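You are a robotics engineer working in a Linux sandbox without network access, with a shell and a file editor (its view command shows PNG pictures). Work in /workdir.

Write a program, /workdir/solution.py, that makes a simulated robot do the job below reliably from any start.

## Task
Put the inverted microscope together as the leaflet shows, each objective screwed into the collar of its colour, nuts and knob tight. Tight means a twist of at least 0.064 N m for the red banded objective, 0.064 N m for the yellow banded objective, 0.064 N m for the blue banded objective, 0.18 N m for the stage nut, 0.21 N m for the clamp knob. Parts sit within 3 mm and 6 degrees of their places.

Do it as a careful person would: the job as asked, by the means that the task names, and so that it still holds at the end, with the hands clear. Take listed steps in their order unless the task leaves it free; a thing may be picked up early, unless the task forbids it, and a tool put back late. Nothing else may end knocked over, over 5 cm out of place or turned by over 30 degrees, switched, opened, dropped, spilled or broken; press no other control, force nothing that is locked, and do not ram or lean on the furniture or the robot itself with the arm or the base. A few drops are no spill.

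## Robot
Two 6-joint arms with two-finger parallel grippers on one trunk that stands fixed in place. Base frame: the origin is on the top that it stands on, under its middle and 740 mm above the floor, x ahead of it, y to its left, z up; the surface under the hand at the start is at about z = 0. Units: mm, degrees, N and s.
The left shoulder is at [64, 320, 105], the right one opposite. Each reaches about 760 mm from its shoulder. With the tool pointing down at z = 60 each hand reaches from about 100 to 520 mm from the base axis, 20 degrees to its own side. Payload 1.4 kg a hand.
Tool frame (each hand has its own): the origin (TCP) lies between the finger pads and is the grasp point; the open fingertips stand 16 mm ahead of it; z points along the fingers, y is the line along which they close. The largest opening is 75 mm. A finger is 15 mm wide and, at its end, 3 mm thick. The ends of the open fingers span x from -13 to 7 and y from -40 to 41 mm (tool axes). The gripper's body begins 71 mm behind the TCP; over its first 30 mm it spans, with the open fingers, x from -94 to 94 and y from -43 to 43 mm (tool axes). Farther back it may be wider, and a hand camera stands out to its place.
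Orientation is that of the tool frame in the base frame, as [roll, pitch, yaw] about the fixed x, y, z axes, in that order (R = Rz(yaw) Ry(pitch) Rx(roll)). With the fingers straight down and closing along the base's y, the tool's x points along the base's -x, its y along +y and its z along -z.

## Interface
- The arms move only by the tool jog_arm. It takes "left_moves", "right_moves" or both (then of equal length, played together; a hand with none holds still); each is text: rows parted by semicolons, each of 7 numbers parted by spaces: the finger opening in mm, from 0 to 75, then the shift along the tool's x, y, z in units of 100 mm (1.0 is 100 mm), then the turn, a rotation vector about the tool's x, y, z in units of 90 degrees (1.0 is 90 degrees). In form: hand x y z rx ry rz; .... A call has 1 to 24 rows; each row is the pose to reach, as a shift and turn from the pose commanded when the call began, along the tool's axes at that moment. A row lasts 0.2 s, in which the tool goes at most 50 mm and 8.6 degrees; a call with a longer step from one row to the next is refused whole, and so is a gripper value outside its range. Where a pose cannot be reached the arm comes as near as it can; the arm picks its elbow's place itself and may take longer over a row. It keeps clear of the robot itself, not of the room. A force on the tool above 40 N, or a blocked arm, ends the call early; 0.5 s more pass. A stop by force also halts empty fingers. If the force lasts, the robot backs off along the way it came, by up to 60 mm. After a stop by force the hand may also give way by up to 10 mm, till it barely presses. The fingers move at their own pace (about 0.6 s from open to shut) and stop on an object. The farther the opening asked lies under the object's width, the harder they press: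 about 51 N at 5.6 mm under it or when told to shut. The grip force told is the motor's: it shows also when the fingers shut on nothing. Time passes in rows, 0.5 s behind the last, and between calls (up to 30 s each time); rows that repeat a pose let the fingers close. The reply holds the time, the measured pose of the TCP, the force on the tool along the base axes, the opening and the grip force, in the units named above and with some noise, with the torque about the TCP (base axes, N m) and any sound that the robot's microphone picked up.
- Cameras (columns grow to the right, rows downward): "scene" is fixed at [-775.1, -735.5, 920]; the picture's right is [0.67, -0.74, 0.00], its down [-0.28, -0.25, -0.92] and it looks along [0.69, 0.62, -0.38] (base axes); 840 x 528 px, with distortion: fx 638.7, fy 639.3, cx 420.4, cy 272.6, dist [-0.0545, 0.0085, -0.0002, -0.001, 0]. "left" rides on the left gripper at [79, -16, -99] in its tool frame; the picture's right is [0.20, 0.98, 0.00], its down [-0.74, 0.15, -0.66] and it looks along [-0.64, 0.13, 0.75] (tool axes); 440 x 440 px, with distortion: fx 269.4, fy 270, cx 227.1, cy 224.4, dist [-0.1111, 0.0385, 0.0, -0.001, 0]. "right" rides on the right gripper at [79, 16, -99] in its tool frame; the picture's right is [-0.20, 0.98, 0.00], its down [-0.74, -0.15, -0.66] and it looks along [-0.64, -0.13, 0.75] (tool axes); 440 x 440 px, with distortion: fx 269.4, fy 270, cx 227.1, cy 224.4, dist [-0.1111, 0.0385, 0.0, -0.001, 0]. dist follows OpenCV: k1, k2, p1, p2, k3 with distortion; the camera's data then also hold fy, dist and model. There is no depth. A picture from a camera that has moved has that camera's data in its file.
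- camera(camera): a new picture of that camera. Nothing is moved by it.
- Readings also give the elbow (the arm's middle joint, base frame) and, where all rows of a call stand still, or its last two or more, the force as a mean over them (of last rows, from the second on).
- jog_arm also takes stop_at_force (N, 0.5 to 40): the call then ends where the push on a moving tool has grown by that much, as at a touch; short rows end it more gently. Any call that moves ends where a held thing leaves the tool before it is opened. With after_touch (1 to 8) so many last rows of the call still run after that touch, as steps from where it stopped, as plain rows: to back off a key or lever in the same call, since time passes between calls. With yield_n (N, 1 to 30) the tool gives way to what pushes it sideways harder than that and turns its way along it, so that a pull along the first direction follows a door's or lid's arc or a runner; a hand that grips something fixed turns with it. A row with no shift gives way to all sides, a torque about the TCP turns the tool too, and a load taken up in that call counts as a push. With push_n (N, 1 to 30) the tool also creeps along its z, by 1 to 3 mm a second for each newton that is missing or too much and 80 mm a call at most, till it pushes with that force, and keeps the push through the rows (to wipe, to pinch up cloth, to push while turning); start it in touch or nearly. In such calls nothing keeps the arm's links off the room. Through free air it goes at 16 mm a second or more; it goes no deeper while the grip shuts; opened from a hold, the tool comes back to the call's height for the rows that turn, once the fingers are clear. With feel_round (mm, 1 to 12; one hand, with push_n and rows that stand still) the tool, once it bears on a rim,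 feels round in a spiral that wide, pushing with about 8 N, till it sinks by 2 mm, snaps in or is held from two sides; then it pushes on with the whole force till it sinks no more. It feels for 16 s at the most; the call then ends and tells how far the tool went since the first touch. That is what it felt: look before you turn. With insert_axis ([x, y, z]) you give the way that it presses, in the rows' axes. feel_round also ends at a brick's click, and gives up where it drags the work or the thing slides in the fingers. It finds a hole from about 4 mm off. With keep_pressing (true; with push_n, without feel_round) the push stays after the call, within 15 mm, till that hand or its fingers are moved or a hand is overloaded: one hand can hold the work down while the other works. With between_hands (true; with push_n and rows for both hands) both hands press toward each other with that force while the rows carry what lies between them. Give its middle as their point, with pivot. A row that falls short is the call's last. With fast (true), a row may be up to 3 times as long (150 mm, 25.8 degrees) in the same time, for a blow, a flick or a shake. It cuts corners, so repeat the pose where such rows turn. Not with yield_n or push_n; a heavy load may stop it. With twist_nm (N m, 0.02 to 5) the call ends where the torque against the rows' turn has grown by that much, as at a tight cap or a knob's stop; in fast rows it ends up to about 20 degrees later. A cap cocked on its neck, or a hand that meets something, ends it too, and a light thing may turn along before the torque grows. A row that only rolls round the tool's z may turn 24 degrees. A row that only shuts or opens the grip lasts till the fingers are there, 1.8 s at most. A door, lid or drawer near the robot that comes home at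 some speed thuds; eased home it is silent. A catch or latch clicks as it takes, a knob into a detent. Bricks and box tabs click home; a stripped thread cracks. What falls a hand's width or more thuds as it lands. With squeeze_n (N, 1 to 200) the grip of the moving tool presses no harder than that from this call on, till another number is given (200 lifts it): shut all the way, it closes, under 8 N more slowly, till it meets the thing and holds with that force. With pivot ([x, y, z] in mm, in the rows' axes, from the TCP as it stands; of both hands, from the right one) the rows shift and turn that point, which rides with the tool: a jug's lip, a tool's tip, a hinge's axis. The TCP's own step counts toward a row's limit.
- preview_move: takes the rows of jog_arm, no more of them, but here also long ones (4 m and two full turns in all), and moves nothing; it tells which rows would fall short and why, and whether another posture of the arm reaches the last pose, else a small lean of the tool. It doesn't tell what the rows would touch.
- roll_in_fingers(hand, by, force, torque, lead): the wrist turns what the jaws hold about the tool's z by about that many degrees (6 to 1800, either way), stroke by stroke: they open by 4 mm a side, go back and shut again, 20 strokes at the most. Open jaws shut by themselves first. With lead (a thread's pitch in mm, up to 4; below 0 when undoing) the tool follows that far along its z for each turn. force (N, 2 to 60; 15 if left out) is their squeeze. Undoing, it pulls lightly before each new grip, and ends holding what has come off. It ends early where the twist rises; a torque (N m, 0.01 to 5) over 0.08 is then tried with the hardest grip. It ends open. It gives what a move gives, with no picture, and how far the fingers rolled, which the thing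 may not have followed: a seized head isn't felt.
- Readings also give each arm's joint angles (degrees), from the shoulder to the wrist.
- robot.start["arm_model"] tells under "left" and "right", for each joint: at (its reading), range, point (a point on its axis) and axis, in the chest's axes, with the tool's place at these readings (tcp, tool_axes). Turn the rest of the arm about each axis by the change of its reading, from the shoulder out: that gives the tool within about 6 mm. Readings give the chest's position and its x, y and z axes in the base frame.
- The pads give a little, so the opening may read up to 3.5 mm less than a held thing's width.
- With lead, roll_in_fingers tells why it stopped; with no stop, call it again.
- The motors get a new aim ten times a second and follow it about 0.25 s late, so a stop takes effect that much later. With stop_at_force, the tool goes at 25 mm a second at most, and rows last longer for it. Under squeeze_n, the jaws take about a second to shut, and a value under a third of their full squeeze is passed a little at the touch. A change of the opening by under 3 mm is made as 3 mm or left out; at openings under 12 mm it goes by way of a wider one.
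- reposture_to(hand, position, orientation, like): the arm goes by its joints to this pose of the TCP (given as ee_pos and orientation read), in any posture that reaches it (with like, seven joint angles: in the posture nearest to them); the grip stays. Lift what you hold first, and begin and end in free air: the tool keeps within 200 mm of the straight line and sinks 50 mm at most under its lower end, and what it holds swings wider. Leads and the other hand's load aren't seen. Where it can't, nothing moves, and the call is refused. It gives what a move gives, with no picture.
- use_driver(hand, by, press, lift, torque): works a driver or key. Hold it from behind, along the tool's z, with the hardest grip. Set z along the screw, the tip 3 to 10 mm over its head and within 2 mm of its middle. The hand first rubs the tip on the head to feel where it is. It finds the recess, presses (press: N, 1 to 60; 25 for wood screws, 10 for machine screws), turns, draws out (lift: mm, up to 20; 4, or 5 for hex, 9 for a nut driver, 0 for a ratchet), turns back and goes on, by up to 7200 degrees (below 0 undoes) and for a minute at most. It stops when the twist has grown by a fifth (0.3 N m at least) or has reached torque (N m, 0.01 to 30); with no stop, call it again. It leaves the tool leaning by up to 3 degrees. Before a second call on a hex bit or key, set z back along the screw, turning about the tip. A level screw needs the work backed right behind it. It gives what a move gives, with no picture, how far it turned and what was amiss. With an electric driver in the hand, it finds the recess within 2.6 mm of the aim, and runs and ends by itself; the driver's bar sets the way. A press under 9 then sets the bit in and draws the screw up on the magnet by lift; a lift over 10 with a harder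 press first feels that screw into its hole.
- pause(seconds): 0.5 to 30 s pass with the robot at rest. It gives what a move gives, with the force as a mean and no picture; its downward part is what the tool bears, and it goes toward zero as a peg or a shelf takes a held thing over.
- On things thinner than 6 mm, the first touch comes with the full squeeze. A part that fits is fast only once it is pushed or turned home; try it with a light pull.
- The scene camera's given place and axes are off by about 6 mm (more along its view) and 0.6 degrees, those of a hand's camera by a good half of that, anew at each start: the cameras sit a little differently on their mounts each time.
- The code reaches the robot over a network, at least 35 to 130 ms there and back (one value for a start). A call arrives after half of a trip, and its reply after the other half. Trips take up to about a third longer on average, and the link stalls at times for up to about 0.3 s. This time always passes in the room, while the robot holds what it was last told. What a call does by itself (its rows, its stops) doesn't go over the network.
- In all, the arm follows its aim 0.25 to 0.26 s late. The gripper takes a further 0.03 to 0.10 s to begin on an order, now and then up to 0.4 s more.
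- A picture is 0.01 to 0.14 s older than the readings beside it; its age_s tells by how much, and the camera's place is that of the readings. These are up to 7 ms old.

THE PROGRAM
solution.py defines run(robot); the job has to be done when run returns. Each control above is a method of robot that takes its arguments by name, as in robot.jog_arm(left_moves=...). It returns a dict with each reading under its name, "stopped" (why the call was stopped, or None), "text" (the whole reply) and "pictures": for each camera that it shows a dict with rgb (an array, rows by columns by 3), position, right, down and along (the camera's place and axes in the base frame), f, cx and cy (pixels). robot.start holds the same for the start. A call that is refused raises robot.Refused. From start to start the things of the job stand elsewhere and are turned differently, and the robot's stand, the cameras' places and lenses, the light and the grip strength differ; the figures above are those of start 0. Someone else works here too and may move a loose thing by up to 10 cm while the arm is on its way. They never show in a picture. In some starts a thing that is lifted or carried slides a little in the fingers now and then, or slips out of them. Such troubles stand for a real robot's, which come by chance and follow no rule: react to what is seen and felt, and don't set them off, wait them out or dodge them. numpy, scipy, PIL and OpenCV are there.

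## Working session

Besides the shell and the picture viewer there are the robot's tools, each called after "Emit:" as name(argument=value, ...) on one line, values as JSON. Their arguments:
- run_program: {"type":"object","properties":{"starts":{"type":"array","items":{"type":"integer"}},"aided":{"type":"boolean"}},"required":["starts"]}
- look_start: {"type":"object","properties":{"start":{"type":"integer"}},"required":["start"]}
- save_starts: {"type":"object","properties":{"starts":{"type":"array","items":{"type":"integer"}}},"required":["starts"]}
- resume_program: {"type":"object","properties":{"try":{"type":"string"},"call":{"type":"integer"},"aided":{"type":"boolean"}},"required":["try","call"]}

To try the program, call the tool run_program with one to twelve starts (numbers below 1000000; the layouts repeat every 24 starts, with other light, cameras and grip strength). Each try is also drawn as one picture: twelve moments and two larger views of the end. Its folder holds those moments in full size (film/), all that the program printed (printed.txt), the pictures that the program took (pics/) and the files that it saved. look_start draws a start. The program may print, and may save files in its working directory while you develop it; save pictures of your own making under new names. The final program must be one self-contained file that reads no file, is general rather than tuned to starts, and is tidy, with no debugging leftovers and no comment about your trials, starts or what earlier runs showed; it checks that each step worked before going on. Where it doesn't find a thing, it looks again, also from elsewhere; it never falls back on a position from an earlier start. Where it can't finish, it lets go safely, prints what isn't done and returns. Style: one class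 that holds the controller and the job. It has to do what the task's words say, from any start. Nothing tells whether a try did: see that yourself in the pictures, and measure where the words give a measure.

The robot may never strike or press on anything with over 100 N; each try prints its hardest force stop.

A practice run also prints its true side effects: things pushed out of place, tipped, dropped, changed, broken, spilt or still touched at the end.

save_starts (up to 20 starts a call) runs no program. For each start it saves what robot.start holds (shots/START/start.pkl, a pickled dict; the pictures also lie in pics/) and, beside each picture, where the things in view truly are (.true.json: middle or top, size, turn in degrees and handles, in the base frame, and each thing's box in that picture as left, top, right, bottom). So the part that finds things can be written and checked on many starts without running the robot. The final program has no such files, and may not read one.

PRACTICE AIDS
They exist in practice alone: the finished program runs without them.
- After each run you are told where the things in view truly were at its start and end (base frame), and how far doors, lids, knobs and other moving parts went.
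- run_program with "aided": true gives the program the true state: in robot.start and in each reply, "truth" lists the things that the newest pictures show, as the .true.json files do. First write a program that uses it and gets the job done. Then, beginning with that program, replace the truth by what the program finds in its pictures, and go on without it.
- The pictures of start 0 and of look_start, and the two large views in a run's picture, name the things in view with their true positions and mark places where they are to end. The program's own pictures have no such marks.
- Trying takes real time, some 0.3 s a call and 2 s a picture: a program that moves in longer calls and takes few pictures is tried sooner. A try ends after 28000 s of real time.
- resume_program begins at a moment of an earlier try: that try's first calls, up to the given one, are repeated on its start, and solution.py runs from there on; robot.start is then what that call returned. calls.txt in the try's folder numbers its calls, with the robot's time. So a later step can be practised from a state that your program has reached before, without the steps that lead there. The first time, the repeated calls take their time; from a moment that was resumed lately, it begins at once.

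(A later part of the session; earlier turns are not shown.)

```bash
cd /workdir; sed -n 1,330p src/b_see.py
```

```text
# ---------------------------------------------------------------- the job

STOCK = {kind: 2 if kind in ('stage nut', 'eyepiece', 'eyecup') else 1 for kind in MODELS}
# Turn about its own axis after which a thing looks the same (others: any turn).
PERIOD = {'stand': 360, 'leaflet': 360, 'nosepiece': 360, 'lamp arm': 360, 'stage plate': 180, 'lamp pillar': 180}


def job_step(name, kind, host, seat, depth, twist=0., lead=1., rest=0., hover=16.):
    """A part, what it goes on, its final pose there, how far it slides on, and how much higher it is brought.

    A screwed part also has the torque that makes it tight, its lead, and the height at which its thread takes.
    """
    return Record(name=name, kind=kind, host=host, seat=seat, depth=depth, twist=twist, lead=lead, rest=rest,
                  clear=depth + hover, tilt=np.eye(4))


STEPS = [
    job_step('nosepiece', 'nosepiece', 'stand', pose((28, 0, 52.2)), 10.1),
    *[job_step(kind, kind, 'nosepiece', COLLARS[colour] @ shift(Z, 7.75), 5, .064, .75, 2.3)
      for kind, colour in (('red objective', RED), ('yellow objective', YELLOW), ('blue objective', BLUE))],
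    job_step('stage plate', 'stage plate', 'stand', shift(Z, 110), 22),
    *[job_step(f'stage nut {i + 1}', 'stage nut', 'stand', pose((x, y, 120)), 12, .18, 1, 6) for i, (x, y) in enumerate(STUDS)],
    job_step('dish ring', 'dish ring', 'stage plate', shift(Z, 3), 7),
    job_step('culture dish', 'culture dish', 'dish ring', shift(Z, 12), 5),
    job_step('lamp pillar', 'lamp pillar', 'stand', pose((112.55, 0, 50)), 50),
    job_step('lamp arm', 'lamp arm', 'lamp pillar', shift(Z, 146), 22, hover=29),
    job_step('clamp knob', 'clamp knob', 'lamp pillar', shift(Z, 168), 13, .21, 1, 6),
    job_step('condenser', 'condenser', 'lamp arm', LAMP_RING @ shift(Z, -19.9), 36.2),
    job_step('light filter', 'light filter', 'condenser', shift(Z, 42.3), 5.7),
    job_step('lamp housing', 'lamp housing', 'lamp arm', LAMP_RING @ shift(Z, 16.3), 12),
    *[job_step(f'eyepiece {i + 1}', 'eyepiece', 'stand', tube @ shift(Z, -22), 22) for i, tube in enumerate(TUBES)],
    *[job_step(f'eyecup {i + 1}', 'eyecup', f'eyepiece {i + 1}', shift(Z, 44), 10) for i in range(2)]]

# Where each part can be gripped: ahead of its axis, beside it and the fingertips' height,
# then its width there, the hand's headings in the part's frame, and a handicap.
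ALONG, ACROSS, ROUND = (0, 180), (90, 270), range(0, 360, 15)
GRIPS = {
    'nosepiece': [(0, 0, 15, 21.2, ROUND, 0)],
    'red objective': [(0, 0, 18.6, 22.5, ROUND, 0)],
    'yellow objective': [(0, 0, 20, 22.5, ROUND, 0)],
    'blue objective': [(0, 0, 24, 22.5, ROUND, 0)],
    'stage plate': [(0, y, 2, 52.5, ALONG, 0) for y in (48.5, -48.5)] + [(0, y, 2, 57.5, ACROSS, 3) for y in (51, -51)],
    'stage nut': [(0, 0, 4, 26, ROUND, 0)],
    'dish ring': [(0, 0, 9, 58, ROUND, 0)],
    'culture dish': [(0, 0, 6.8, 35, ROUND, 0)],
    'lamp pillar': [(0, 0, z, width, turns, 0) for z in (104, 120) for width, turns in ((32, ALONG), (26, ACROSS))],
    'lamp arm': [(-50, 0, 3, 22.6, [0], 0), (50, 0, 3, 22.6, [180], 0), (0, 0, 16.3, 35.7, ACROSS, 0)],
    'clamp knob': [(0, 0, 4, 32, ROUND, 0)],
    'condenser': [(0, 0, 38, 39.7, ROUND, 0)],
    'light filter': [(0, 0, 7.5, 31.6, ROUND, 0)],
    'lamp housing': [(0, 0, 22, 49.5, ROUND, 0)],
    'eyepiece': [(0, 0, 29, 29.7, ROUND, 0)],
    'eyecup': [(0, y, 13, 8, ROUND, 0) for y in (16.2, -16.2)]}
SQUEEZE = {'culture dish': 8, 'eyecup': 30, 'eyecup on its side': 7, 'eyecup upside down': 7,
           'light filter': 20, 'light filter on its side': 20, 'light filter upside down': 20}
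SQUASH = {'eyecup on its side': 24, 'eyecup upside down': 19}
PITCHES = np.array([0, 7, 14, 21, 28, 35, 40, 45, 50])
PAD = shift(Z, 10)
ON_TABLE = (30, 30, .1, .1, .1, 15)
LEAN = {'stand': .02, 'lamp pillar': .4, 'lamp arm': .7}
WIDE = (7, 6, 5, 4, 3, 2, 2)
HIGH, LOW = 195, 62

# The postures in which things can rest. Each has a model of its own, the part's pose in it,
# and the posture that is a quarter turn nearer to upright.
POSTURES = {kind: Record(part=kind, rest=np.eye(4), nearer=None) for kind in MODELS}


def add_posture(kind, part, rest, nearer, height, width, turns):
    POSTURES[kind], MODELS[kind] = Record(part=part, rest=rest, nearer=nearer), moved(MODELS[part], rest)
    GRIPS[kind] = [(0, 0, max(height - 8.5, 2), width, turns, 0)]


def on_its_side(part, along, height, width, slant=0., roll=0):
    """A lying part is gripped some way along its axis, which is at some height there and may slant."""
    kind = part + (' on its edge' if roll else ' on its side')
    rest = shift(Z, height) @ spin(Y, slant - 90) @ pose(-along * Z, roll * Z)
    add_posture(kind, part, rest, part, height, width, ALONG)
    PERIOD[kind] = 360


def upside_down(part, height, width):
    rest = shift(Z, 2 * MODELS[part].centre[2]) @ spin(Y, 180)
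    add_posture(part + ' upside down', part, rest, part + ' on its side', height, width, ROUND)


for row in (('red objective', 19, 11.3, 22.5), ('yellow objective', 22, 11.3, 22.5), ('blue objective', 26, 11.3, 22.5),
            ('stage nut', 11, 13, 26), ('dish ring', 13, 29, 58), ('clamp knob', 12, 16, 32),
            ('lamp pillar', 112, 13, 32), ('lamp pillar', 112, 16, 26, 0, 90), ('condenser', 42, 20.5, 39.7, 8.9),
            ('light filter', 11, 15.8, 31.6), ('lamp housing', 32, 24.8, 49.5), ('eyepiece', 36, 14.9, 29.7),
            ('eyecup', 17, 19.2, 38, 10.2)):
    on_its_side(*row)
for row in (('stage nut', 10.5, 26), ('dish ring', 10.5, 58), ('clamp knob', 11, 32), ('condenser', 30, 29.5),
            ('light filter', 11, 31.6), ('lamp housing', 30, 49.5), ('eyepiece', 24, 29.7), ('eyecup', 17, 32.8)):
    upside_down(*row)


def grip_poses(place, pitch, turn):
    """Hand poses that put the fingertips at a place, leaning by `pitch` about their closing line."""
    lowest = 5.5 * np.cos(np.radians(pitch)) + 6.6 * np.sin(np.radians(abs(pitch)))
    return spin(Z, turn) @ pose(place) @ shift(Z, lowest) @ spin(Y, 180 - pitch) @ inverse(PAD)


def idle_turn(kind, offset):
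    """The share of a pose's turn about z that makes no difference to a kind of thing."""
    turn = np.degrees(np.arctan2(offset[1, 0] - offset[0, 1], offset[0, 0] + offset[1, 1]))
    return PERIOD[kind] * round(turn / PERIOD[kind]) if kind in PERIOD else turn


class Assembler:
    """Controls both arms, keeps track of all things, and does the job."""

    def __init__(self, robot):
        self.robot = robot
        self.state, self.cov = np.zeros(0), np.zeros((0, 0))
        self.things = [Record(part=kind, kind=kind, frame=None, carrier=None, trust=0, proven=False, last=None, fell=False,
                              tight=False, slots=self.new_slots(ON_TABLE))
                       for kind, count in STOCK.items() for _ in range(count)]
        self.arms = [self.new_arm(name) for name in ('left', 'right')]
        self.note(robot.start)
        self.fitted = {}
        self.random = np.random.default_rng(0)
        cells = grid(np.arange(0, 760, 25), np.arange(-950, 951, 25), [15])
        self.cells = cells[self.in_work_area(cells)]
        self.unseen, self.searching = np.ones(len(self.cells)), False

    # ------------------------------------------------------------ the filter

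    def new_slots(self, spread):
        start = len(self.state)
        self.state, self.cov = np.pad(self.state, (0, len(spread))), np.pad(self.cov, (0, len(spread)))
        slots = np.arange(start, len(self.state))
        self.cov[slots, slots] = np.square(spread)
        return slots

    def new_arm(self, name):
        start = self.robot.start
        foot = np.add(start['arm_model'][name]['point'][0], start['chest position'])
        read = self.read_pose(start, name)
        slots = self.new_slots(np.r_[FOOT_SPREAD[name], ARM_SPREAD[6:]])
        return Record(name=name, base=pose((*foot[:2], 0)), slots=slots, aim=read, last_look=read,
                      mount=inverse(read) @ self.camera_pose(start['pictures'][name]), opening=75., opened=75.,
                      table=None, held=None, way_out=None, blocked=np.zeros((0, 6)), parked=False)

    @staticmethod
    def read_pose(reply, name):
        turn = Rotation.from_euler('xyz', reply[name + '_orientation'], degrees=True)
        return pose(reply[name + '_ee_pos'], turn.as_rotvec(degrees=True))

    @staticmethod
    def camera_pose(picture):
        turn = Rotation.from_matrix(np.transpose([picture[key] for key in ('right', 'down', 'along')]))
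        return pose(picture['position'], turn.as_rotvec(degrees=True))

    def note(self, reply):
        for arm in self.arms:
            arm.read, arm.gap = self.read_pose(reply, arm.name), reply[arm.name + '_finger_gap']
            arm.force, arm.torque = (np.array(reply[arm.name + key]) for key in ('_contact_force', '_wrist_torque'))

    def tool(self, arm, state=None):
        """Where a hand truly is."""
        state = self.state if state is None else state
        return chain(arm.base, solve(arm.base, arm.read)[0], state[..., arm.slots])[-1]

    def camera(self, arm, state=None):
        state = self.state if state is None else state
        return self.tool(arm, state) @ arm.mount @ twist(state[..., arm.slots[MOUNT]])

    def place_of(self, thing, state=None):
        """Where a thing truly is. It rests on the table, in a hand or on the stand."""
        if thing.frame is None:
            raise RuntimeError(f'the {thing.kind} is not where it was')
        state = self.state if state is None else state
        own = thing.frame @ twist(state[thing.slots])
        if thing.carrier is None:
            return own
        return (self.tool if self.is_arm(thing.carrier) else self.place_of)(thing.carrier, state) @ own

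    def is_arm(self, carrier):
        return any(carrier is arm for arm in self.arms)

    def put(self, thing, frame, spread, carrier=None, axes=None):
        """Start a thing's estimate afresh at a pose in its carrier. The spread is along its own axes or along `axes`."""
        thing.frame, thing.carrier = frame, carrier
        self.state[thing.slots] = self.cov[thing.slots] = self.cov[:, thing.slots] = 0
        root = np.linalg.solve(screws(frame), screws(frame if axes is None else axes)) * spread
        self.cov[np.ix_(thing.slots, thing.slots)] = root @ root.T

    def ancestry(self, thing):
        """A thing and all that carries it."""
        if thing is None or self.is_arm(thing):
            return []
        return [thing] + self.ancestry(thing.carrier)

    def motions(self, state):
        """For each hand, camera and thing: the world motion that each entry of the state gives it."""
        found = {}
        for arm in self.arms:
            nudged = np.tile(state, (len(arm.slots), 1))
            nudged[np.arange(len(arm.slots)), arm.slots] += .01
            for key, locate in ((id(arm), self.tool), (arm.name, self.camera)):
                here, found[key] = locate(arm, state), np.zeros((6, len(state)))
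                found[key][:, arm.slots] = screws(here) @ untwist(inverse(here) @ locate(arm, nudged)).T / .01
        for thing in sorted(self.known(), key=lambda thing: len(self.ancestry(thing))):
            found[id(thing)] = found.get(id(thing.carrier), np.zeros((6, len(state)))).copy()
            found[id(thing)][:, thing.slots] = screws(self.place_of(thing, state))
        return found

    def known(self, part=None):
        return [thing for thing in self.things
                if part in (None, thing.part) and all(link.frame is not None for link in self.ancestry(thing))]

    # ------------------------------------------------------------ seeing

    def picture(self, arm):
        """Take a picture, and let the drift forget as much as the hand has moved since the last one."""
        shot = self.robot.camera(camera=arm.name)['pictures'][arm.name]
        arm.read = self.camera_pose(shot) @ inverse(arm.mount)
        moved, arm.last_look = untwist(inverse(arm.last_look) @ arm.read), arm.read
        keep, slots = np.exp(-.6 - norm(moved[:3]) / 100 - norm(moved[3:]) / 30), arm.slots[PLAY.start:]
        self.state[slots] *= keep
        self.cov[slots] *= keep
        self.cov[:, slots] *= keep
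        self.cov[slots, slots] += (1 - keep ** 2) * ARM_SPREAD[PLAY.start:] ** 2
        image = cv2.GaussianBlur(np.asarray(shot['rgb'], np.float32), (0, 0), .6)
        noise = np.median(norm(image[:200, 2:] - image[:200, :-2]))
        view = Record(arm=arm, image=image, grain=max(.6 * noise, .008 * np.median(image[:200])), maps={},
                      lens=np.array([[shot['f'], 0, shot['cx']], [0, shot['fy'], shot['cy']], [0, 0, 1]]),
                      distortion=np.array(shot['dist'], float))
        rows, columns = image.shape[:2]
        pixels = grid(np.arange(2, rows, 4), np.arange(2, columns, 4))[:, ::-1]
        rays, camera = rays_of(view, pixels), self.camera(arm)
        owner = cast(self.scene(arm, self.state), rays)[2]
        hand = ((owner >= 0) & (owner < 3)).reshape(-1, len(range(2, columns, 4))).astype(np.uint8)
        view.open = cv2.dilate(cv2.resize(hand, (columns, rows), interpolation=cv2.INTER_NEAREST), np.ones((7, 7))) == 0
        bare = pixels[(owner < 0) & self.in_work_area(self.on_level(camera, rays, 0)) & view.open[pixels[:, 1], pixels[:, 0]]]
        if len(bare) > 1500 or arm.table is None:
            arm.table = np.median(hues(image)[bare[:, 1], bare[:, 0]], 0)
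        view.table = arm.table
        return view

    @staticmethod
    def on_level(camera, rays, height):
        """Where rays from a camera meet a level plane."""
        rays = rays @ camera[:3, :3].T
        return camera[:3, 3] + rays * ((height - camera[2, 3]) / np.minimum(rays[:, 2], -1e-3))[:, None]

    def in_work_area(self, points):
        reach = np.array([norm(points[..., :2] - arm.base[:2, 3]) for arm in self.arms])
        return (reach.min(0) < 700) & (reach.min(0) > 90) & (norm(points[..., :2]) > 70) & (points[..., 0] > -20)

    def scene(self, arm, state):
        """Models and poses in a hand's camera: its fingers, its palm, then all known things."""
        seen_from = inverse(self.camera(arm, state))
        tool = seen_from @ self.tool(arm, state)
        hand = [(finger, tool @ shift(Y, side * arm.gap / 2)) for finger, side in zip(FINGERS, (1, -1))] + [(PALM, tool)]
        return hand + [(MODELS[thing.kind], seen_from @ self.place_of(thing, state)) for thing in self.known()]

    def index_of(self, thing):
        return 3 + [other is thing for other in self.known()].index(True)

    def match(self, view, things, reaches=(3, 2.5, 2, 2), fingers=False, guess=None):
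        """Fit the state to a picture's edges, without yet believing it.

        `guess` maps points in the camera to where a coarse search has found them.
        """
        arm, state = view.arm, self.state.copy()
        owners = [arm] * 3 + self.known()
        subjects = [i for i, owner in enumerate(owners) if any(owner is thing for thing in things) or i < 2 * fingers]
        motions, cov = self.motions(state), self.cov
        for stage, reach in enumerate([None] * (guess is not None) + list(reaches)):
            scene, camera = self.scene(arm, state), self.camera(arm, state)
            if stage % 2 == 0 or stage == 1 and guess is not None:
                edges = subjects and trace(view, scene, subjects)
                if not (edges and len(edges.curve)):
                    return Record(state=self.state, cov=self.cov, quality={}, extent={}, surprise=0, agreed=0, expected=0)
                room = elbow_room(edges)
            frames = np.array([frame for _, frame in scene])
            point = carry(frames[edges.owner], edges.local[:, None])[:, 0]
            pixel = project(view, point)
            if reach is None:
                offset = ((project(view, carry(guess, point)) - pixel) * edges.normal).sum(1)
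                clear, weight = 0 * offset, .2
            else:
                offset, clear = measure(view, edges, pixel, reach, room if reach <= 3 else None)
                weight = clear * (room.min(1) > 2.2) / (1 + (offset / (.25 * reach)) ** 2) / (.17 * reach) ** 2
            weight = weight * np.minimum(1, 5 / np.bincount(edges.curve)[edges.curve])
            slope = np.stack([((project(view, point + .01 * axis) - pixel) * edges.normal).sum(1) / .01
                              for axis in (X, Y, Z)], -1) @ camera[:3, :3].T
            rows = np.c_[slope, np.cross(carry(camera, point), slope)]
            information, pull = np.zeros_like(self.cov), np.zeros_like(state)
            for index in np.unique(edges.owner):
                mine, motion = edges.owner == index, motions[id(owners[index])] - motions[arm.name]
                weighted = rows[mine].T * weight[mine]
                information += motion.T @ (weighted @ rows[mine]) @ motion
                pull += motion.T @ (weighted @ (offset[mine] + rows[mine] @ (motion @ (state - self.state))))
            gain = np.linalg.inv(np.eye(len(state)) + information @ self.cov)
            cov = self.cov @ gain
            state, surprise = self.state + cov @ pull, (gain @ pull) @ cov @ pull
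        plain = edges.sides[:, 0] == edges.sides[:, 1]
        count = np.where(plain, .3, 1) * np.where(room.min(1) > 2.2, 1, .2)
        agreed = np.bincount(edges.owner, count * (clear > .2) * (abs(offset) < .9), len(owners))
        extent = np.bincount(edges.owner, count, len(owners))
        return Record(state=state, cov=(cov + cov.T) / 2, surprise=surprise, agreed=agreed.sum(), expected=extent.sum(),
                      quality={id(owners[i]): agreed[i] / (extent[i] + 1) for i in subjects},
                      extent={id(owners[i]): extent[i] for i in subjects})

    def believe(self, fit):
        self.state, self.cov = fit.state, fit.cov

    def search(self, view, kind):
        """The likeliest poses of a kind of thing standing on the table."""
        body, camera, period = MODELS[kind], self.camera(view.arm), PERIOD.get(kind, 0)
        slack, anchor = slack_for(body), body.centre * (kind != 'leaflet')
        rows, columns = view.open.shape
        pixels = grid(np.arange(0, columns, slack), np.arange(0, rows, slack))
        points = self.on_level(camera, rays_of(view, pixels), anchor[2])
        distance = norm(points - camera[:3, 3])
        pixel_size = body.radius * view.lens[0, 0] / distance
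        keep = self.in_work_area(points) & (distance < 650) & (pixel_size < 330)
        for thing in self.known():
            keep &= self.distance_to([thing], points) > 0
        for stand in self.known('stand'):
            keep &= norm(points - self.place_of(stand)[:3, 3]) < 630
        materials = np.r_[body.cones[:, 10], body.quads[:, 12]]
        key = CREAM if CREAM in materials else int(materials.max() if kind.count('objective') == 0 else materials[3])
        if key != STEEL:
            present = (likeness(view, slack)[key] < .6) | ~view.open
```

```bash
cd /workdir; sed -n 330,540p src/b_see.py
```

```text
            present = (likeness(view, slack)[key] < .6) | ~view.open
            keep &= cv2.distanceTransform(present.astype(np.uint8), cv2.DIST_L2, 3)[pixels[:, 1], pixels[:, 0]] < .5 * pixel_size
        cells, found = (pixels // (22 * slack)) @ [1, 100], []
        for cell in np.unique(cells[keep]):
            spots = points[keep & (cells == cell)]
            size = pixel_size[keep & (cells == cell)].mean()
            turns = np.arange(0, 30, np.clip(130 * slack / size, 5, 15)) if period else np.zeros(1)
            away = (spots.mean(0) - camera[:3, 3]) @ [1, 1j, 0]
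            for yaw in np.angle(away, True) + [-45, -15, 15] if kind == 'leaflet' else np.arange(0, period or 1, 30):
                frames = pose(spots[:, None], (yaw + turns)[:, None] * Z).reshape(-1, 4, 4) @ pose(-anchor)
                middle = pose(spots.mean(0), (yaw + turns.mean()) * Z) @ pose(-anchor)
                edges = trace(view, [(body, inverse(camera) @ middle)], [0], max(3, size / 7), slack + 1, False)
                rating = rate(view, thinned(edges, 70), inverse(camera) @ frames, slack)
                found.append((rating.max(), frames[rating.argmax()]))
        best = []
        for rating, frame in sorted(found, key=lambda item: -item[0]):
            if rating < .2 or len(best) > slack:
                break
            change = [untwist(inverse(other) @ frame) for other in best]
            if all(norm(c[:3]) > min(.4 * body.radius, 40) or period and abs(c[5]) > 20 for c in change):
                best.append(frame)
        return best

    def distance_to(self, things, points):
        """Signed distance from points to the nearest solid of some things, up to 130 mm."""
        flat = points.reshape(-1, 3)
        nearest = np.full(len(flat), 130.)
        for thing in things:
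            body = MODELS[thing.kind]
            local = carry(inverse(self.place_of(thing)), flat)
            near = np.flatnonzero(((local - body.centre) ** 2).sum(1) < (body.radius + 130) ** 2)
            for solid in body.solids if len(near) else ():
                beyond = abs(carry(solid[:12].reshape(3, 4), local[near]))
                if not solid[13]:
                    beyond = np.c_[norm(beyond[:, :2]), np.full(len(near), -1e3), beyond[:, 2]]
                beyond -= solid[12:]
                nearest[near] = np.minimum(nearest[near], norm(np.maximum(beyond, 0)) + np.minimum(beyond.max(1), 0))
        return nearest.reshape(points.shape[:-1])

    def calibrate_mount(self, view):
        """Find how the camera sits on the hand from where it sees the fingers."""
        view = Record(**{**vars(view), 'open': view.open | True})
        edges = trace(view, self.scene(view.arm, self.state)[:3], (0, 1), aside=3)
        edges.local = edges.point
        moves = pose(grid(*[np.arange(-9, 9.1, 1.5)] * 3))
        fits = [self.match(view, [], (4, 3, 2, 2), True, moves[i]) for i in np.argsort(-rate(view, edges, moves, 2))[:4]]
        best = max(fits, key=lambda fit: fit.agreed)
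        self.believe(best)
        return best.agreed / best.expected

    def appraise(self, view, thing, state):
        """How well a thing's edges and colours agree with a picture."""
        scene = self.scene(view.arm, state)
        index = self.index_of(thing)
        edges = trace(view, scene, [index], 3)
        return rate(view, edges, scene[index][1][None], 1)[0] if len(edges.curve) else 0

    def home_in(self, view, thing, frame):
        """Refine a rough pose on the table by random trials, allowing for the camera's errors. Gives a pose in the camera."""
        body, camera = MODELS[thing.kind], self.camera(view.arm)
        self.put(thing, frame, ON_TABLE)
        seen, slack = inverse(camera) @ frame, slack_for(body)
        centre = carry(seen, [body.centre])[0]
        about = pose(centre, unit(np.cross(Z, centre)) * np.degrees(np.arccos(unit(centre)[2])))
        motions, aside = self.motions(self.state), 1.2 * slack * norm(centre) / view.lens[0, 0]
        slope = np.linalg.solve(screws(camera @ about), motions[id(thing)] - motions[view.arm.name])
        information = np.linalg.inv(slope @ self.cov @ slope.T) + np.diag(np.array([aside, aside, 99, 5, 5, 5]) ** -2.)
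        root, count = np.linalg.cholesky(np.linalg.inv(information)), 40 * slack ** 2
        edges, draws = thinned(trace(view, [(body, seen)], [0], 4, 3, False), 130), np.zeros((1, 6))
        for stage in range(4):
            draws = self.random.choice(draws, count) + self.random.normal(size=(count, 6)) @ root.T * .6 ** stage
            rating = rate(view, edges, about @ twist(draws) @ inverse(about) @ seen, max(slack - stage, 2))
            draws = draws[np.argsort(-rating)[:15]]
        return about @ twist(draws[0]) @ inverse(about) @ seen

    def try_out(self, view, thing, frame, seen):
        """Fit a thing on the table from a rough pose and its pose in the camera, and tell how convincing it looks."""
        self.put(thing, frame, ON_TABLE)
        guess = seen @ inverse(frame) @ self.camera(view.arm)
        fit = self.match(view, [thing], (4, 3, 2, 2) if thing.kind in GRIPS else WIDE, guess=guess)
        return np.sqrt(self.appraise(view, thing, fit.state) * fit.quality.get(id(thing), 0)), fit

    def scan(self, view, kinds):
        """Look in a picture for those things of some kinds whose place is not known; for fallen ones in any posture."""
        def missing(kind):
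            return next((thing for thing in self.things if thing.frame is None and thing.part == POSTURES[kind].part
                         and (thing.fell or thing.part == kind)), None)

        finds = []
        for kind in filter(missing, kinds):
            thing = missing(kind)
            thing.kind = kind
            for frame in self.search(view, kind):
                seen = self.home_in(view, thing, frame)
                finds.append((self.try_out(view, thing, frame, seen)[0] - .03 * (kind != thing.part), kind, frame, seen))
                thing.frame = None
        for merit, kind, frame, seen in sorted(finds, key=lambda find: -find[0]):
            thing, room = missing(kind), self.distance_to(self.known(), carry(frame, [MODELS[kind].centre]))[0]
            astray = thing and thing.last is not None and norm((frame[:3, 3] - thing.last)[:2]) > 250
            if thing and room > 5 and merit > (.55 if kind in GRIPS and not astray else .63):
                thing.kind, thing.trust, thing.proven = kind, 0, False
                self.believe(self.try_out(view, thing, frame, seen)[1])
                self.log('FOUND', kind, merit, untwist(self.place_of(thing))[[0, 1, 5]], [f'{k} {m:.2f}' for m, k, *_ in finds if thing.fell and m > .45])

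    def loosen(self, thing, spread, axes):
        """Allow for a thing having moved along some axes, which are given in its carrier."""
        root = np.linalg.solve(screws(thing.frame), screws(axes)) * spread
        self.cov[np.ix_(thing.slots, thing.slots)] += root @ root.T

    def track(self, view, thing, axes, spread, loosen=True):
        """Follow a thing that may have moved along some axes, which are given in its carrier; far if it fits badly."""
        def quality(fit):
            return fit.quality.get(id(thing), 1)

        def merit(fit):
            return quality(fit) * self.appraise(view, thing, fit.state)

        def likeliest(count, scale):
            draws = self.random.normal(size=(count, 6)) * np.linspace(0, scale, count)[:, None]
            moves = about @ twist(draws * spread) @ inverse(about)
            rating = rate(view, edges, moves, 2) / (1 + norm(draws) / 25 / max(scale - 1, 1))
            return moves[rating.argmax()], rating.max() / max(rating[0], 1e-3)

        scene, index = self.scene(view.arm, self.state), self.index_of(thing)
        edges = thinned(trace(view, scene, [index], 4, 3), 120)
        edges.local, about = edges.point, scene[index][1] @ inverse(thing.frame) @ axes
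        levers = norm(np.cross(carry(inverse(about), edges.point)[:, None], np.eye(3))).max(0, initial=30)
        spread = spread * np.r_[1, 1, 1, 30 / levers]
        self.loosen(thing, .07 * spread, axes)
        if len(edges.curve) < 9:
            return
        move, gain = likeliest(4000, 1.5)
        if gain > 1.12:
            self.log('slip', thing.kind, untwist(inverse(about) @ move @ about), gain)
            self.loosen(thing, loosen * .7 * spread, axes)
            self.believe(self.match(view, [thing], guess=move))
        near, cov = self.match(view, [thing]), self.cov.copy()
        if quality(near) < .45:
            self.loosen(thing, 2 * spread, axes)
            far = max((self.match(view, [thing], WIDE, guess=likeliest(1500, 5)[0]) for _ in range(6)), key=merit)
            self.log('far', thing.kind, quality(near), quality(far), merit(near), merit(far), (far.state - self.state)[thing.slots])
            self.believe(far if merit(far) > max(1.5 * merit(near), .2) else Record(state=self.state, cov=cov))

    def look(self, arm, released=None, spread=None):
        """Take a picture and update everything in it. Things that are plainly not where they were are sought anew."""
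        view = self.picture(arm)
        if arm.held:
            self.track(view, arm.held, PAD, (3, .3, 4, .7, 5, .5), arm.held.trust > 0)
        things = [thing for thing in self.known() if thing.kind != 'leaflet']
        if released:
            self.believe(self.fit_scene(view, [thing for thing in things if thing is not released]))
            self.track(view, released, released.frame, spread)
        first = fit = self.match(view, [released]) if released else self.fit_scene(view, things)
        doubted = [id(thing) for thing in things if fit.quality.get(id(thing), 0) < .35 and fit.extent.get(id(thing))]
        if doubted:
            fit = self.fit_scene(view, [thing for thing in things if id(thing) not in doubted and not released])
        self.believe(fit)
        view.merit = {id(thing): np.sqrt(self.appraise(view, thing, self.state) * first.quality[id(thing)])
                      for thing in things if first.extent.get(id(thing), 0) > (120 if thing.kind == 'stand' else 12)}
        self.log('look', view, arm.name, f'{fit.agreed:.0f}/{fit.expected:.0f} s{fit.surprise:.0f}', [(t.kind, view.merit[id(t)]) for t in things if id(t) in view.merit])
        for thing in things:
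            merit = view.merit.get(id(thing), .5)
            thing.trust = max(min(thing.trust + int(merit > .6) - int(merit < .42) - int(merit < .2), 2), -1)
            thing.proven |= thing.trust > 1
            if thing.trust < 0 and thing.carrier is None:
                self.forget(thing)
        if any(thing.frame is None for thing in self.things):
            self.scan(view, ['stand'])
            self.scan(view, ['leaflet'])
            if self.known('stand') and self.known('leaflet') or self.searching:
                self.scan(view, list(GRIPS))
                self.unseen *= 1 - .85 * self.sight(arm, self.camera(arm), self.cells, True)
        return view

    def forget(self, thing):
        """A thing is not where it was: the table round that place has to be searched again."""
        self.log('forget', thing.kind)
        if thing.frame is not None:
            centre = carry(self.place_of(thing), [MODELS[thing.kind].centre])[0]
            thing.last = centre if thing.proven else thing.last
            apart = norm((self.cells - centre)[:, :2])
            self.unseen = np.maximum(self.unseen, .02 + np.exp(-(apart / 110) ** 2))
        thing.frame = thing.carrier = None

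    def fit_scene(self, view, things):
        """Match a picture with a short and a long reach; if the camera's pose is uncertain, also search its turn."""
        def score(fit):
            return fit.agreed - fit.surprise / 2

        arm, resting = view.arm, [thing for thing in things if not self.is_arm(thing.carrier)]
        fit = max(self.match(view, things), self.match(view, things, WIDE), key=score)
        camera, turning = self.camera(arm), np.linalg.solve(screws(self.camera(arm)), self.motions(self.state)[arm.name])
        spread = np.sqrt(np.diag(turning @ self.cov @ turning.T))
        doubt = norm(spread[3:5]) + norm(spread[:2]) / 5
        if resting and (doubt > .6 or fit.agreed < .5 * fit.expected):
            edges = thinned(trace(view, self.scene(arm, self.state), [self.index_of(thing) for thing in resting], 7, 4), 200)
            edges.local, limit = edges.point, np.clip(2.5 * doubt, 2.4, 10.2)
            span, rolls = np.arange(-limit, limit + .1, .6), int(spread[5] * 1.5)
            turns = grid(span, span, np.arange(-rolls, rolls + 1) * 1.5)
            rating = rate(view, edges, pose(turn=turns), 3) if len(edges.curve) else np.zeros(len(turns))
            for _ in range(3):
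                best = turns[rating.argmax()]
                fit = max(fit, self.match(view, things, WIDE, guess=pose(turn=best)), key=score)
                rating[norm(turns - best) < 1.6] = 0
        return fit
```

```bash
cd /workdir; cat src/c_move.py
```

```text
    # ------------------------------------------------------------ moving

    def joints_for(self, arm, tools):
        """Joint readings that truly put a hand at some poses, and the degrees they have to spare."""
        read = tools
        for _ in range(3):
            read = read @ inverse(chain(arm.base, solve(arm.base, read)[0], self.state[arm.slots])[-1]) @ tools
        return solve(arm.base, read)

    def reading_for(self, arm, tools):
        return chain(arm.base, self.joints_for(arm, tools)[0])[-1]

    def jog(self, arm, reads, hold=0, **options):
        """Send a hand through poses as its motors read them. Returns why it was stopped, if it was."""
        reads = np.array([arm.aim] * (arm.opening != arm.opened) + [*reads] + [reads[-1]] * hold)
        arm.opened = arm.opening
        for first in range(0, len(reads), 24):
            rows = untwist(inverse(arm.aim) @ reads[first:first + 24]) / np.repeat([100, 90], 3)
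            text = ';'.join(' '.join(f'{value:.5f}' for value in (arm.opening, *row)) for row in rows)
            reply = self.robot.jog_arm(**{arm.name + '_moves': text}, **options)
            self.note(reply)
            arm.aim, arm.parked = reads[first + len(rows) - 1], False
            short = any(words in reply['text'] for words in ('out of reach', 'short by'))
            if reply['stopped'] or short or 'push_n' in options:
                arm.aim = arm.read
            if self.check_load(arm):
                raise RuntimeError('a part slipped out of the fingers')
            if short:
                self.shun(arm, 'the arm could not follow its path')
            if reply['stopped']:
                return reply['stopped']
        return None

    @staticmethod
    def shun(arm, trouble):
        """Give up a move, and keep away from the arm's present posture from now on."""
        arm.blocked = np.vstack([arm.blocked, solve(arm.base, arm.read)[0]])
        raise RuntimeError(trouble)

    def check_load(self, arm):
        """Tell whether a hand has lost its load; that then has to be found again."""
        lost = arm.held and arm.gap < arm.least_gap
        if lost:
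            self.forget(arm.held)
            arm.held.fell, arm.held = True, None
        return lost

    def follow(self, arm, tools, pace=1., hold=2, **options):
        """Take a hand smoothly along closely spaced poses as read."""
        steps = untwist(inverse(tools[:-1]) @ tools[1:])
        length = np.r_[0, np.cumsum(np.maximum(norm(steps[:, :3]) / 36, norm(steps[:, 3:]) / 7) / pace + 1e-9)]
        rows = int(length[-1] + min(2, 1.5 * np.sqrt(length[-1]))) + 1
        speed = np.minimum(np.minimum(np.arange(rows) + 1, rows - np.arange(rows)), 3)
        place = np.interp(np.cumsum(speed) / speed.sum() * length[-1], length, np.arange(len(tools)))
        index = np.minimum(place.astype(int), len(steps) - 1)
        return self.jog(arm, tools[index] @ twist(steps[index] * (place - index)[:, None]), hold, **options)

    def slide(self, arm, goal, pace=.5, **options):
        """Move a hand along a straight line to a true pose."""
        start = self.tool(arm)
        way = start @ twist(np.linspace(0, 1, 6)[:, None] * untwist(inverse(start) @ goal))
        reads = self.reading_for(arm, way)
        return self.follow(arm, np.array([arm.aim, *reads[1:]]), pace, **options)

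    def creep(self, arm, goal):
        """Move a hand slowly by what it lacks to a true pose, adding to whatever push it has."""
        lacking = inverse(arm.read) @ self.reading_for(arm, goal)
        self.follow(arm, np.array([arm.aim, arm.aim @ lacking]), .06, hold=1)

    def back_off(self, arm, length):
        """Leave a part or a seat the way the hand came, as far as the arm reaches."""
        goals = shift(arm.way_out, np.linspace(0, length, 12)) @ self.tool(arm)
        reached = np.cumprod(self.joints_for(arm, goals)[1] > -1).sum()
        self.slide(arm, goals[max(reached - 1, 0)], hold=1)

    def set_fingers(self, arm, opening, squeeze=200):
        arm.opening = float(np.clip(opening, 0, 75))
        self.jog(arm, [arm.aim], 0 if opening else 2, squeeze_n=squeeze)

    def room(self, arm, joints, gap, things, floor, held=None):
        """Least free room round an arm at stacks of joint readings. `held` is a ball cover of its load."""
        frames = chain(arm.base, joints, self.state[arm.slots])
        balls = np.vstack([hand_balls(gap, arm.mount)] + [held] * (held is not None))
        hand, links = carry(frames[-1], balls[:, :3]), link_balls(frames)
        points, radii = np.concatenate([hand, links[..., 9:, :]], -2), np.r_[balls[:, 3], LINK_BALLS[9:, 4]]
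        own = np.concatenate([links[..., :9, :], np.broadcast_to(LINK_BALLS[:9, 4:], links[..., :9, :1].shape)], -1)
        fixed = np.vstack([TRUNK] + [FOOT_PLATE + [*other.base[:3, 3], 0] for other in self.arms])
        over_floor = points[..., 2] - floor - 8 * np.r_[(balls[:, 2] < -60) & (balls[:, 3] > 1), LINK_BALLS[9:, 4] > 0]
        rooms = [(np.minimum(self.distance_to(things, points) - 8 * (radii > 15), over_floor) - radii).min(-1),
                 (self.distance_to(things, links[..., 4:9, :]) - LINK_BALLS[4:9, 4] - 8).min(-1),
                 3 * (between(hand, balls[:, 3], own) - 18), 3 * (between(points, radii, fixed) - 22)]
        if len(arm.blocked):
            rooms.append(10 * (norm(joints[..., None, :] - arm.blocked).min(-1) - 5))
        return np.minimum.reduce(rooms)

    def free_room(self, arm, joints):
        """Room for a journey: high over things not yet found, wide of the free pillar, and with the dish level."""
        things = [thing for thing in self.known() if not self.is_arm(thing.carrier)]
        in_hand = arm.held and inverse(self.tool(arm)) @ self.place_of(arm.held)
        held = arm.held and cover(MODELS[arm.held.kind], in_hand)
        pillar = self.known('lamp pillar')
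        floor = LOW if self.known('stand') and (arm.held or pillar and pillar[0].trust > 0) else HIGH
        room = self.room(arm, joints, arm.gap, things, floor - 22, held)
        if pillar and pillar[0].carrier is None:
            beside = self.room(arm, joints, arm.gap, pillar, -99, held)
            room = np.minimum(room, np.maximum(.4 * beside, beside - 35))
        if arm.held and arm.held.kind == 'culture dish':
            lean = norm((chain(arm.base, joints, self.state[arm.slots])[-1] @ in_hand)[..., :2, 2])
            room = np.minimum(room, 4 * (13 - np.degrees(lean)))
        return room

    def route(self, arm, ends, margin):
        """The shortest way between two postures through random raised ones that keeps some margin, as straight legs."""
        upright = arm.held is not None and arm.held.kind == 'culture dish'
        share = self.random.choice([0, 0, .15, .3, .5, .7, .85, 1, 1], (400, 1))
        tools = chain(arm.base, ends[0] + share * (ends[1] - ends[0]))[-1]
        outward = unit((tools[:, :3, 3] - arm.base[:3, 3]) * [1, 1, 0])
        offsets = self.random.uniform((-170, -60, 0, 0, -50), (50, 60, 190, 35 * (not upright), 50), (400, 5))
        out, side, up, lean, turn = (offsets * self.random.uniform(.2, 1.2, (400, 1))).T[..., None]
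        tools[:, :3, :3] = (pose(turn=-lean * np.cross(Z, outward)) @ pose(turn=turn * Z) @ tools)[:, :3, :3]
        tools[:, :3, 3] += out * outward + side * np.cross(Z, outward) + up * Z
        vias, spare = solve(arm.base, tools)
        vias = vias[spare > 2]
        nodes = np.r_[ends, vias[self.free_room(arm, vias) > margin + 2][:70]]
        tips, rooms = chain(arm.base, ends)[-1][:, :3, 3], self.free_room(arm, ends)
        lengths = norm((nodes[:, None] - nodes) * [7, 6, 6, 4, 3, 1.5]) + 30
        legs = {}
        while len(legs) < 250:
            before = shortest_path(lengths, directed=False, indices=0, return_predecessors=True)[1]
            if before[1] < 0:
                break
            way = [1]
            while way[0]:
                way.insert(0, before[way[0]])
            unchecked = [leg for leg in zip(way, way[1:]) if leg not in legs]
            if not unchecked:
                self.log('travel', arm.name, nodes[way].round(), len(legs), rooms, margin)
                return [legs[leg] for leg in zip(way, way[1:])]
            a, b = unchecked[0]
            joints = legs[a, b] = np.linspace(nodes[a], nodes[b], 3 + int(lengths[a, b] / 14))
            gone = norm(chain(arm.base, joints)[-1][:, None, :3, 3] - tips)
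            if (self.free_room(arm, joints) < np.minimum((rooms - 2 + margin * gone / 100).min(1), margin)).any():
                lengths[a, b] = lengths[b, a] = 0
        return None

    def travel(self, arm, goal):
        """Take a hand round all things to a true pose."""
        end, spare = self.joints_for(arm, goal)
        if spare < 0:
            raise RuntimeError('a pose is out of reach')
        ends = np.array([solve(arm.base, arm.read)[0], end])
        legs = next(filter(None, (self.route(arm, ends, margin) for margin in (20, 16, 12, 9, 7, 5))), None)
        if not legs:
            raise RuntimeError('there is no free way for the arm')
        arm.aim, arm.way_out = arm.read, None
        for leg in legs:
            if self.follow(arm, chain(arm.base, leg)[-1], .6 if arm.held else 1, 2 * (leg is legs[-1])):
                self.shun(arm, 'the arm met something on its way')

    def lookout(self, arm, heading, reach, height, pitch, turn=0):
        """A pose of the hand in the axes of its arm; all numbers may be stacks."""
        place = np.multiply.outer(reach, X) + np.multiply.outer(height, Z)
        return arm.base @ spin(Z, heading) @ pose(place) @ spin(Z, turn) @ spin(Y, 180 - np.asarray(pitch))

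    def park(self, arm):
        if not arm.parked:
            self.travel(arm, self.lookout(arm, 95 if arm.name == 'left' else -30, 240, 225, 22))
            arm.parked = True

    def give_way_to(self, arm):
        self.park(self.arms[arm is self.arms[0]])

    # ------------------------------------------------------------ searching

    def sight(self, arm, cameras, points, hidden=False):
        """How well a hand's camera shows some points from each of many poses, from 0 to 1."""
        local = carry(inverse(cameras), points)
        pixel = project(arm.view, local)
        u, v = np.moveaxis(np.clip(pixel, 0, np.array(arm.view.open.shape[::-1]) - 1).astype(int), -1, 0)
        steep = (cameras[..., None, 2, 3] - points[:, 2]) / norm(local)
        value = arm.inner[v, u] * (local[..., 2] > 60) * np.clip(1.7 - norm(local) / 300, 0, 1) * np.clip(3 * steep - .6, 0, 1)
        if hidden:
            scene = [(MODELS[thing.kind], inverse(cameras) @ self.place_of(thing)) for thing in self.known()]
            shown = np.flatnonzero(value)
            value[shown] *= cast(scene, unit(local[shown]))[0] > norm(local[shown]) - 45
        return value

    def vantage(self, arm, points, weights):
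        """Go to where a hand's camera best shows some points, and look."""
        here = solve(arm.base, arm.read)[0]
        first = -90 if arm.name == 'left' else -15
        near = 480 if self.known('leaflet') else 260
        tools = self.lookout(arm, *self.random.uniform((first, 130, 90, 0, -75), (100, near, 250, 40, 75), (900, 5)).T)
        joints, spare = self.joints_for(arm, tools)
        keep = spare > 3
        keep[keep] = self.free_room(arm, joints[keep]) > 22 + min(self.doubt(arm, arm.read), 20)
        if not keep.any():
            raise RuntimeError('there is no free place to look from')
        tools, cameras = tools[keep], tools[keep] @ arm.mount
        ease = self.random.uniform(.85, 1, len(tools)) / (1 + abs(joints[keep] - here)[:, 0] / 200)
        best = np.argsort(-self.sight(arm, cameras, points) @ weights * ease)[:10]
        gains = [self.sight(arm, cameras[i], points, True) @ weights * ease[i] for i in best]
        self.travel(arm, tools[best[np.argmax(gains)]])
        return self.look(arm)

    def doubt(self, arm, tool, thing=None):
        """Spread of a hand's true place at a pose, as seen from a thing if one is given."""
        errors = self.state[arm.slots] + .01 * np.eye(len(arm.slots) + 1, len(arm.slots), -1)
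        tips = chain(arm.base, solve(arm.base, tool)[0], errors)[-1][:, :3, 3]
        slope = np.zeros((3, len(self.state)))
        slope[:, arm.slots] = (tips[1:] - tips[0]).T / .01
        if thing:
            motion = self.motions(self.state)[id(thing)]
            slope -= motion[:3] + np.cross(motion[3:].T, tips[0]).T
        return np.sqrt(np.trace(slope @ self.cov @ slope.T))

    def explore(self):
        """Look at what is left unsearched of the table, and again at things that were seen only once."""
        arm, lost = self.arms[0], any(thing.frame is None for thing in self.things)
        unsure = [carry(self.place_of(thing), [MODELS[thing.kind].centre])[0] for thing in self.known()
                  if thing.trust < 1 and thing.carrier is None and thing.kind != 'leaflet']
        stand = self.known('stand')
        centre = self.place_of(stand[0])[:3, 3] if stand else arm.base[:3, 3] + 250 * X
        weights = self.unseen * np.exp(-(norm(self.cells - centre) / 480) ** 4) * (self.distance_to(self.known(), self.cells) > 0)
        self.searching = True
        self.give_way_to(arm)
        self.vantage(arm, np.vstack([self.cells, *unsure]), np.r_[weights * lost, [8] * len(unsure)])

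    def survey(self):
        """Calibrate both cameras and find everything."""
        for arm in self.arms:
            arm.view = self.picture(arm)
            self.calibrate_mount(arm.view)
            border = np.pad(self.picture(arm).open[1:-1, 1:-1], 1).astype(np.uint8)
            arm.inner = np.clip(cv2.distanceTransform(border, cv2.DIST_L2, 3) / 25 - .3, 0, 1)
            here = self.tool(arm)
            heading = solve(arm.base, arm.read)[0][0]
            self.slide(arm, shift(Z, 225 - here[2, 3]) @ here @ pose(turn=-24 * spin(Z, heading)[:3, 1] @ here[:3, :3]), 1)
        left, right = self.arms
        self.park(right)
        for heading, reach in ((0, 140), (20, 140), (-15, 200), (10, 180), (-30, 140), (40, 140), (-8, 130)):
            if not (self.known('stand') and self.known('leaflet')):
                self.travel(left, self.lookout(left, heading, reach, 215, 26))
                self.look(left)
        for count in range(30):
            if all(thing.frame is not None and (thing.trust > 0 or thing.kind == 'leaflet' or count > 12) for thing in self.things):
                break
            self.explore()
        if not self.known('stand'):
            raise RuntimeError('the stand cannot be found')
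        self.fitted['stand'] = self.known('stand')[0]
        self.log('CK', 'survey')
```

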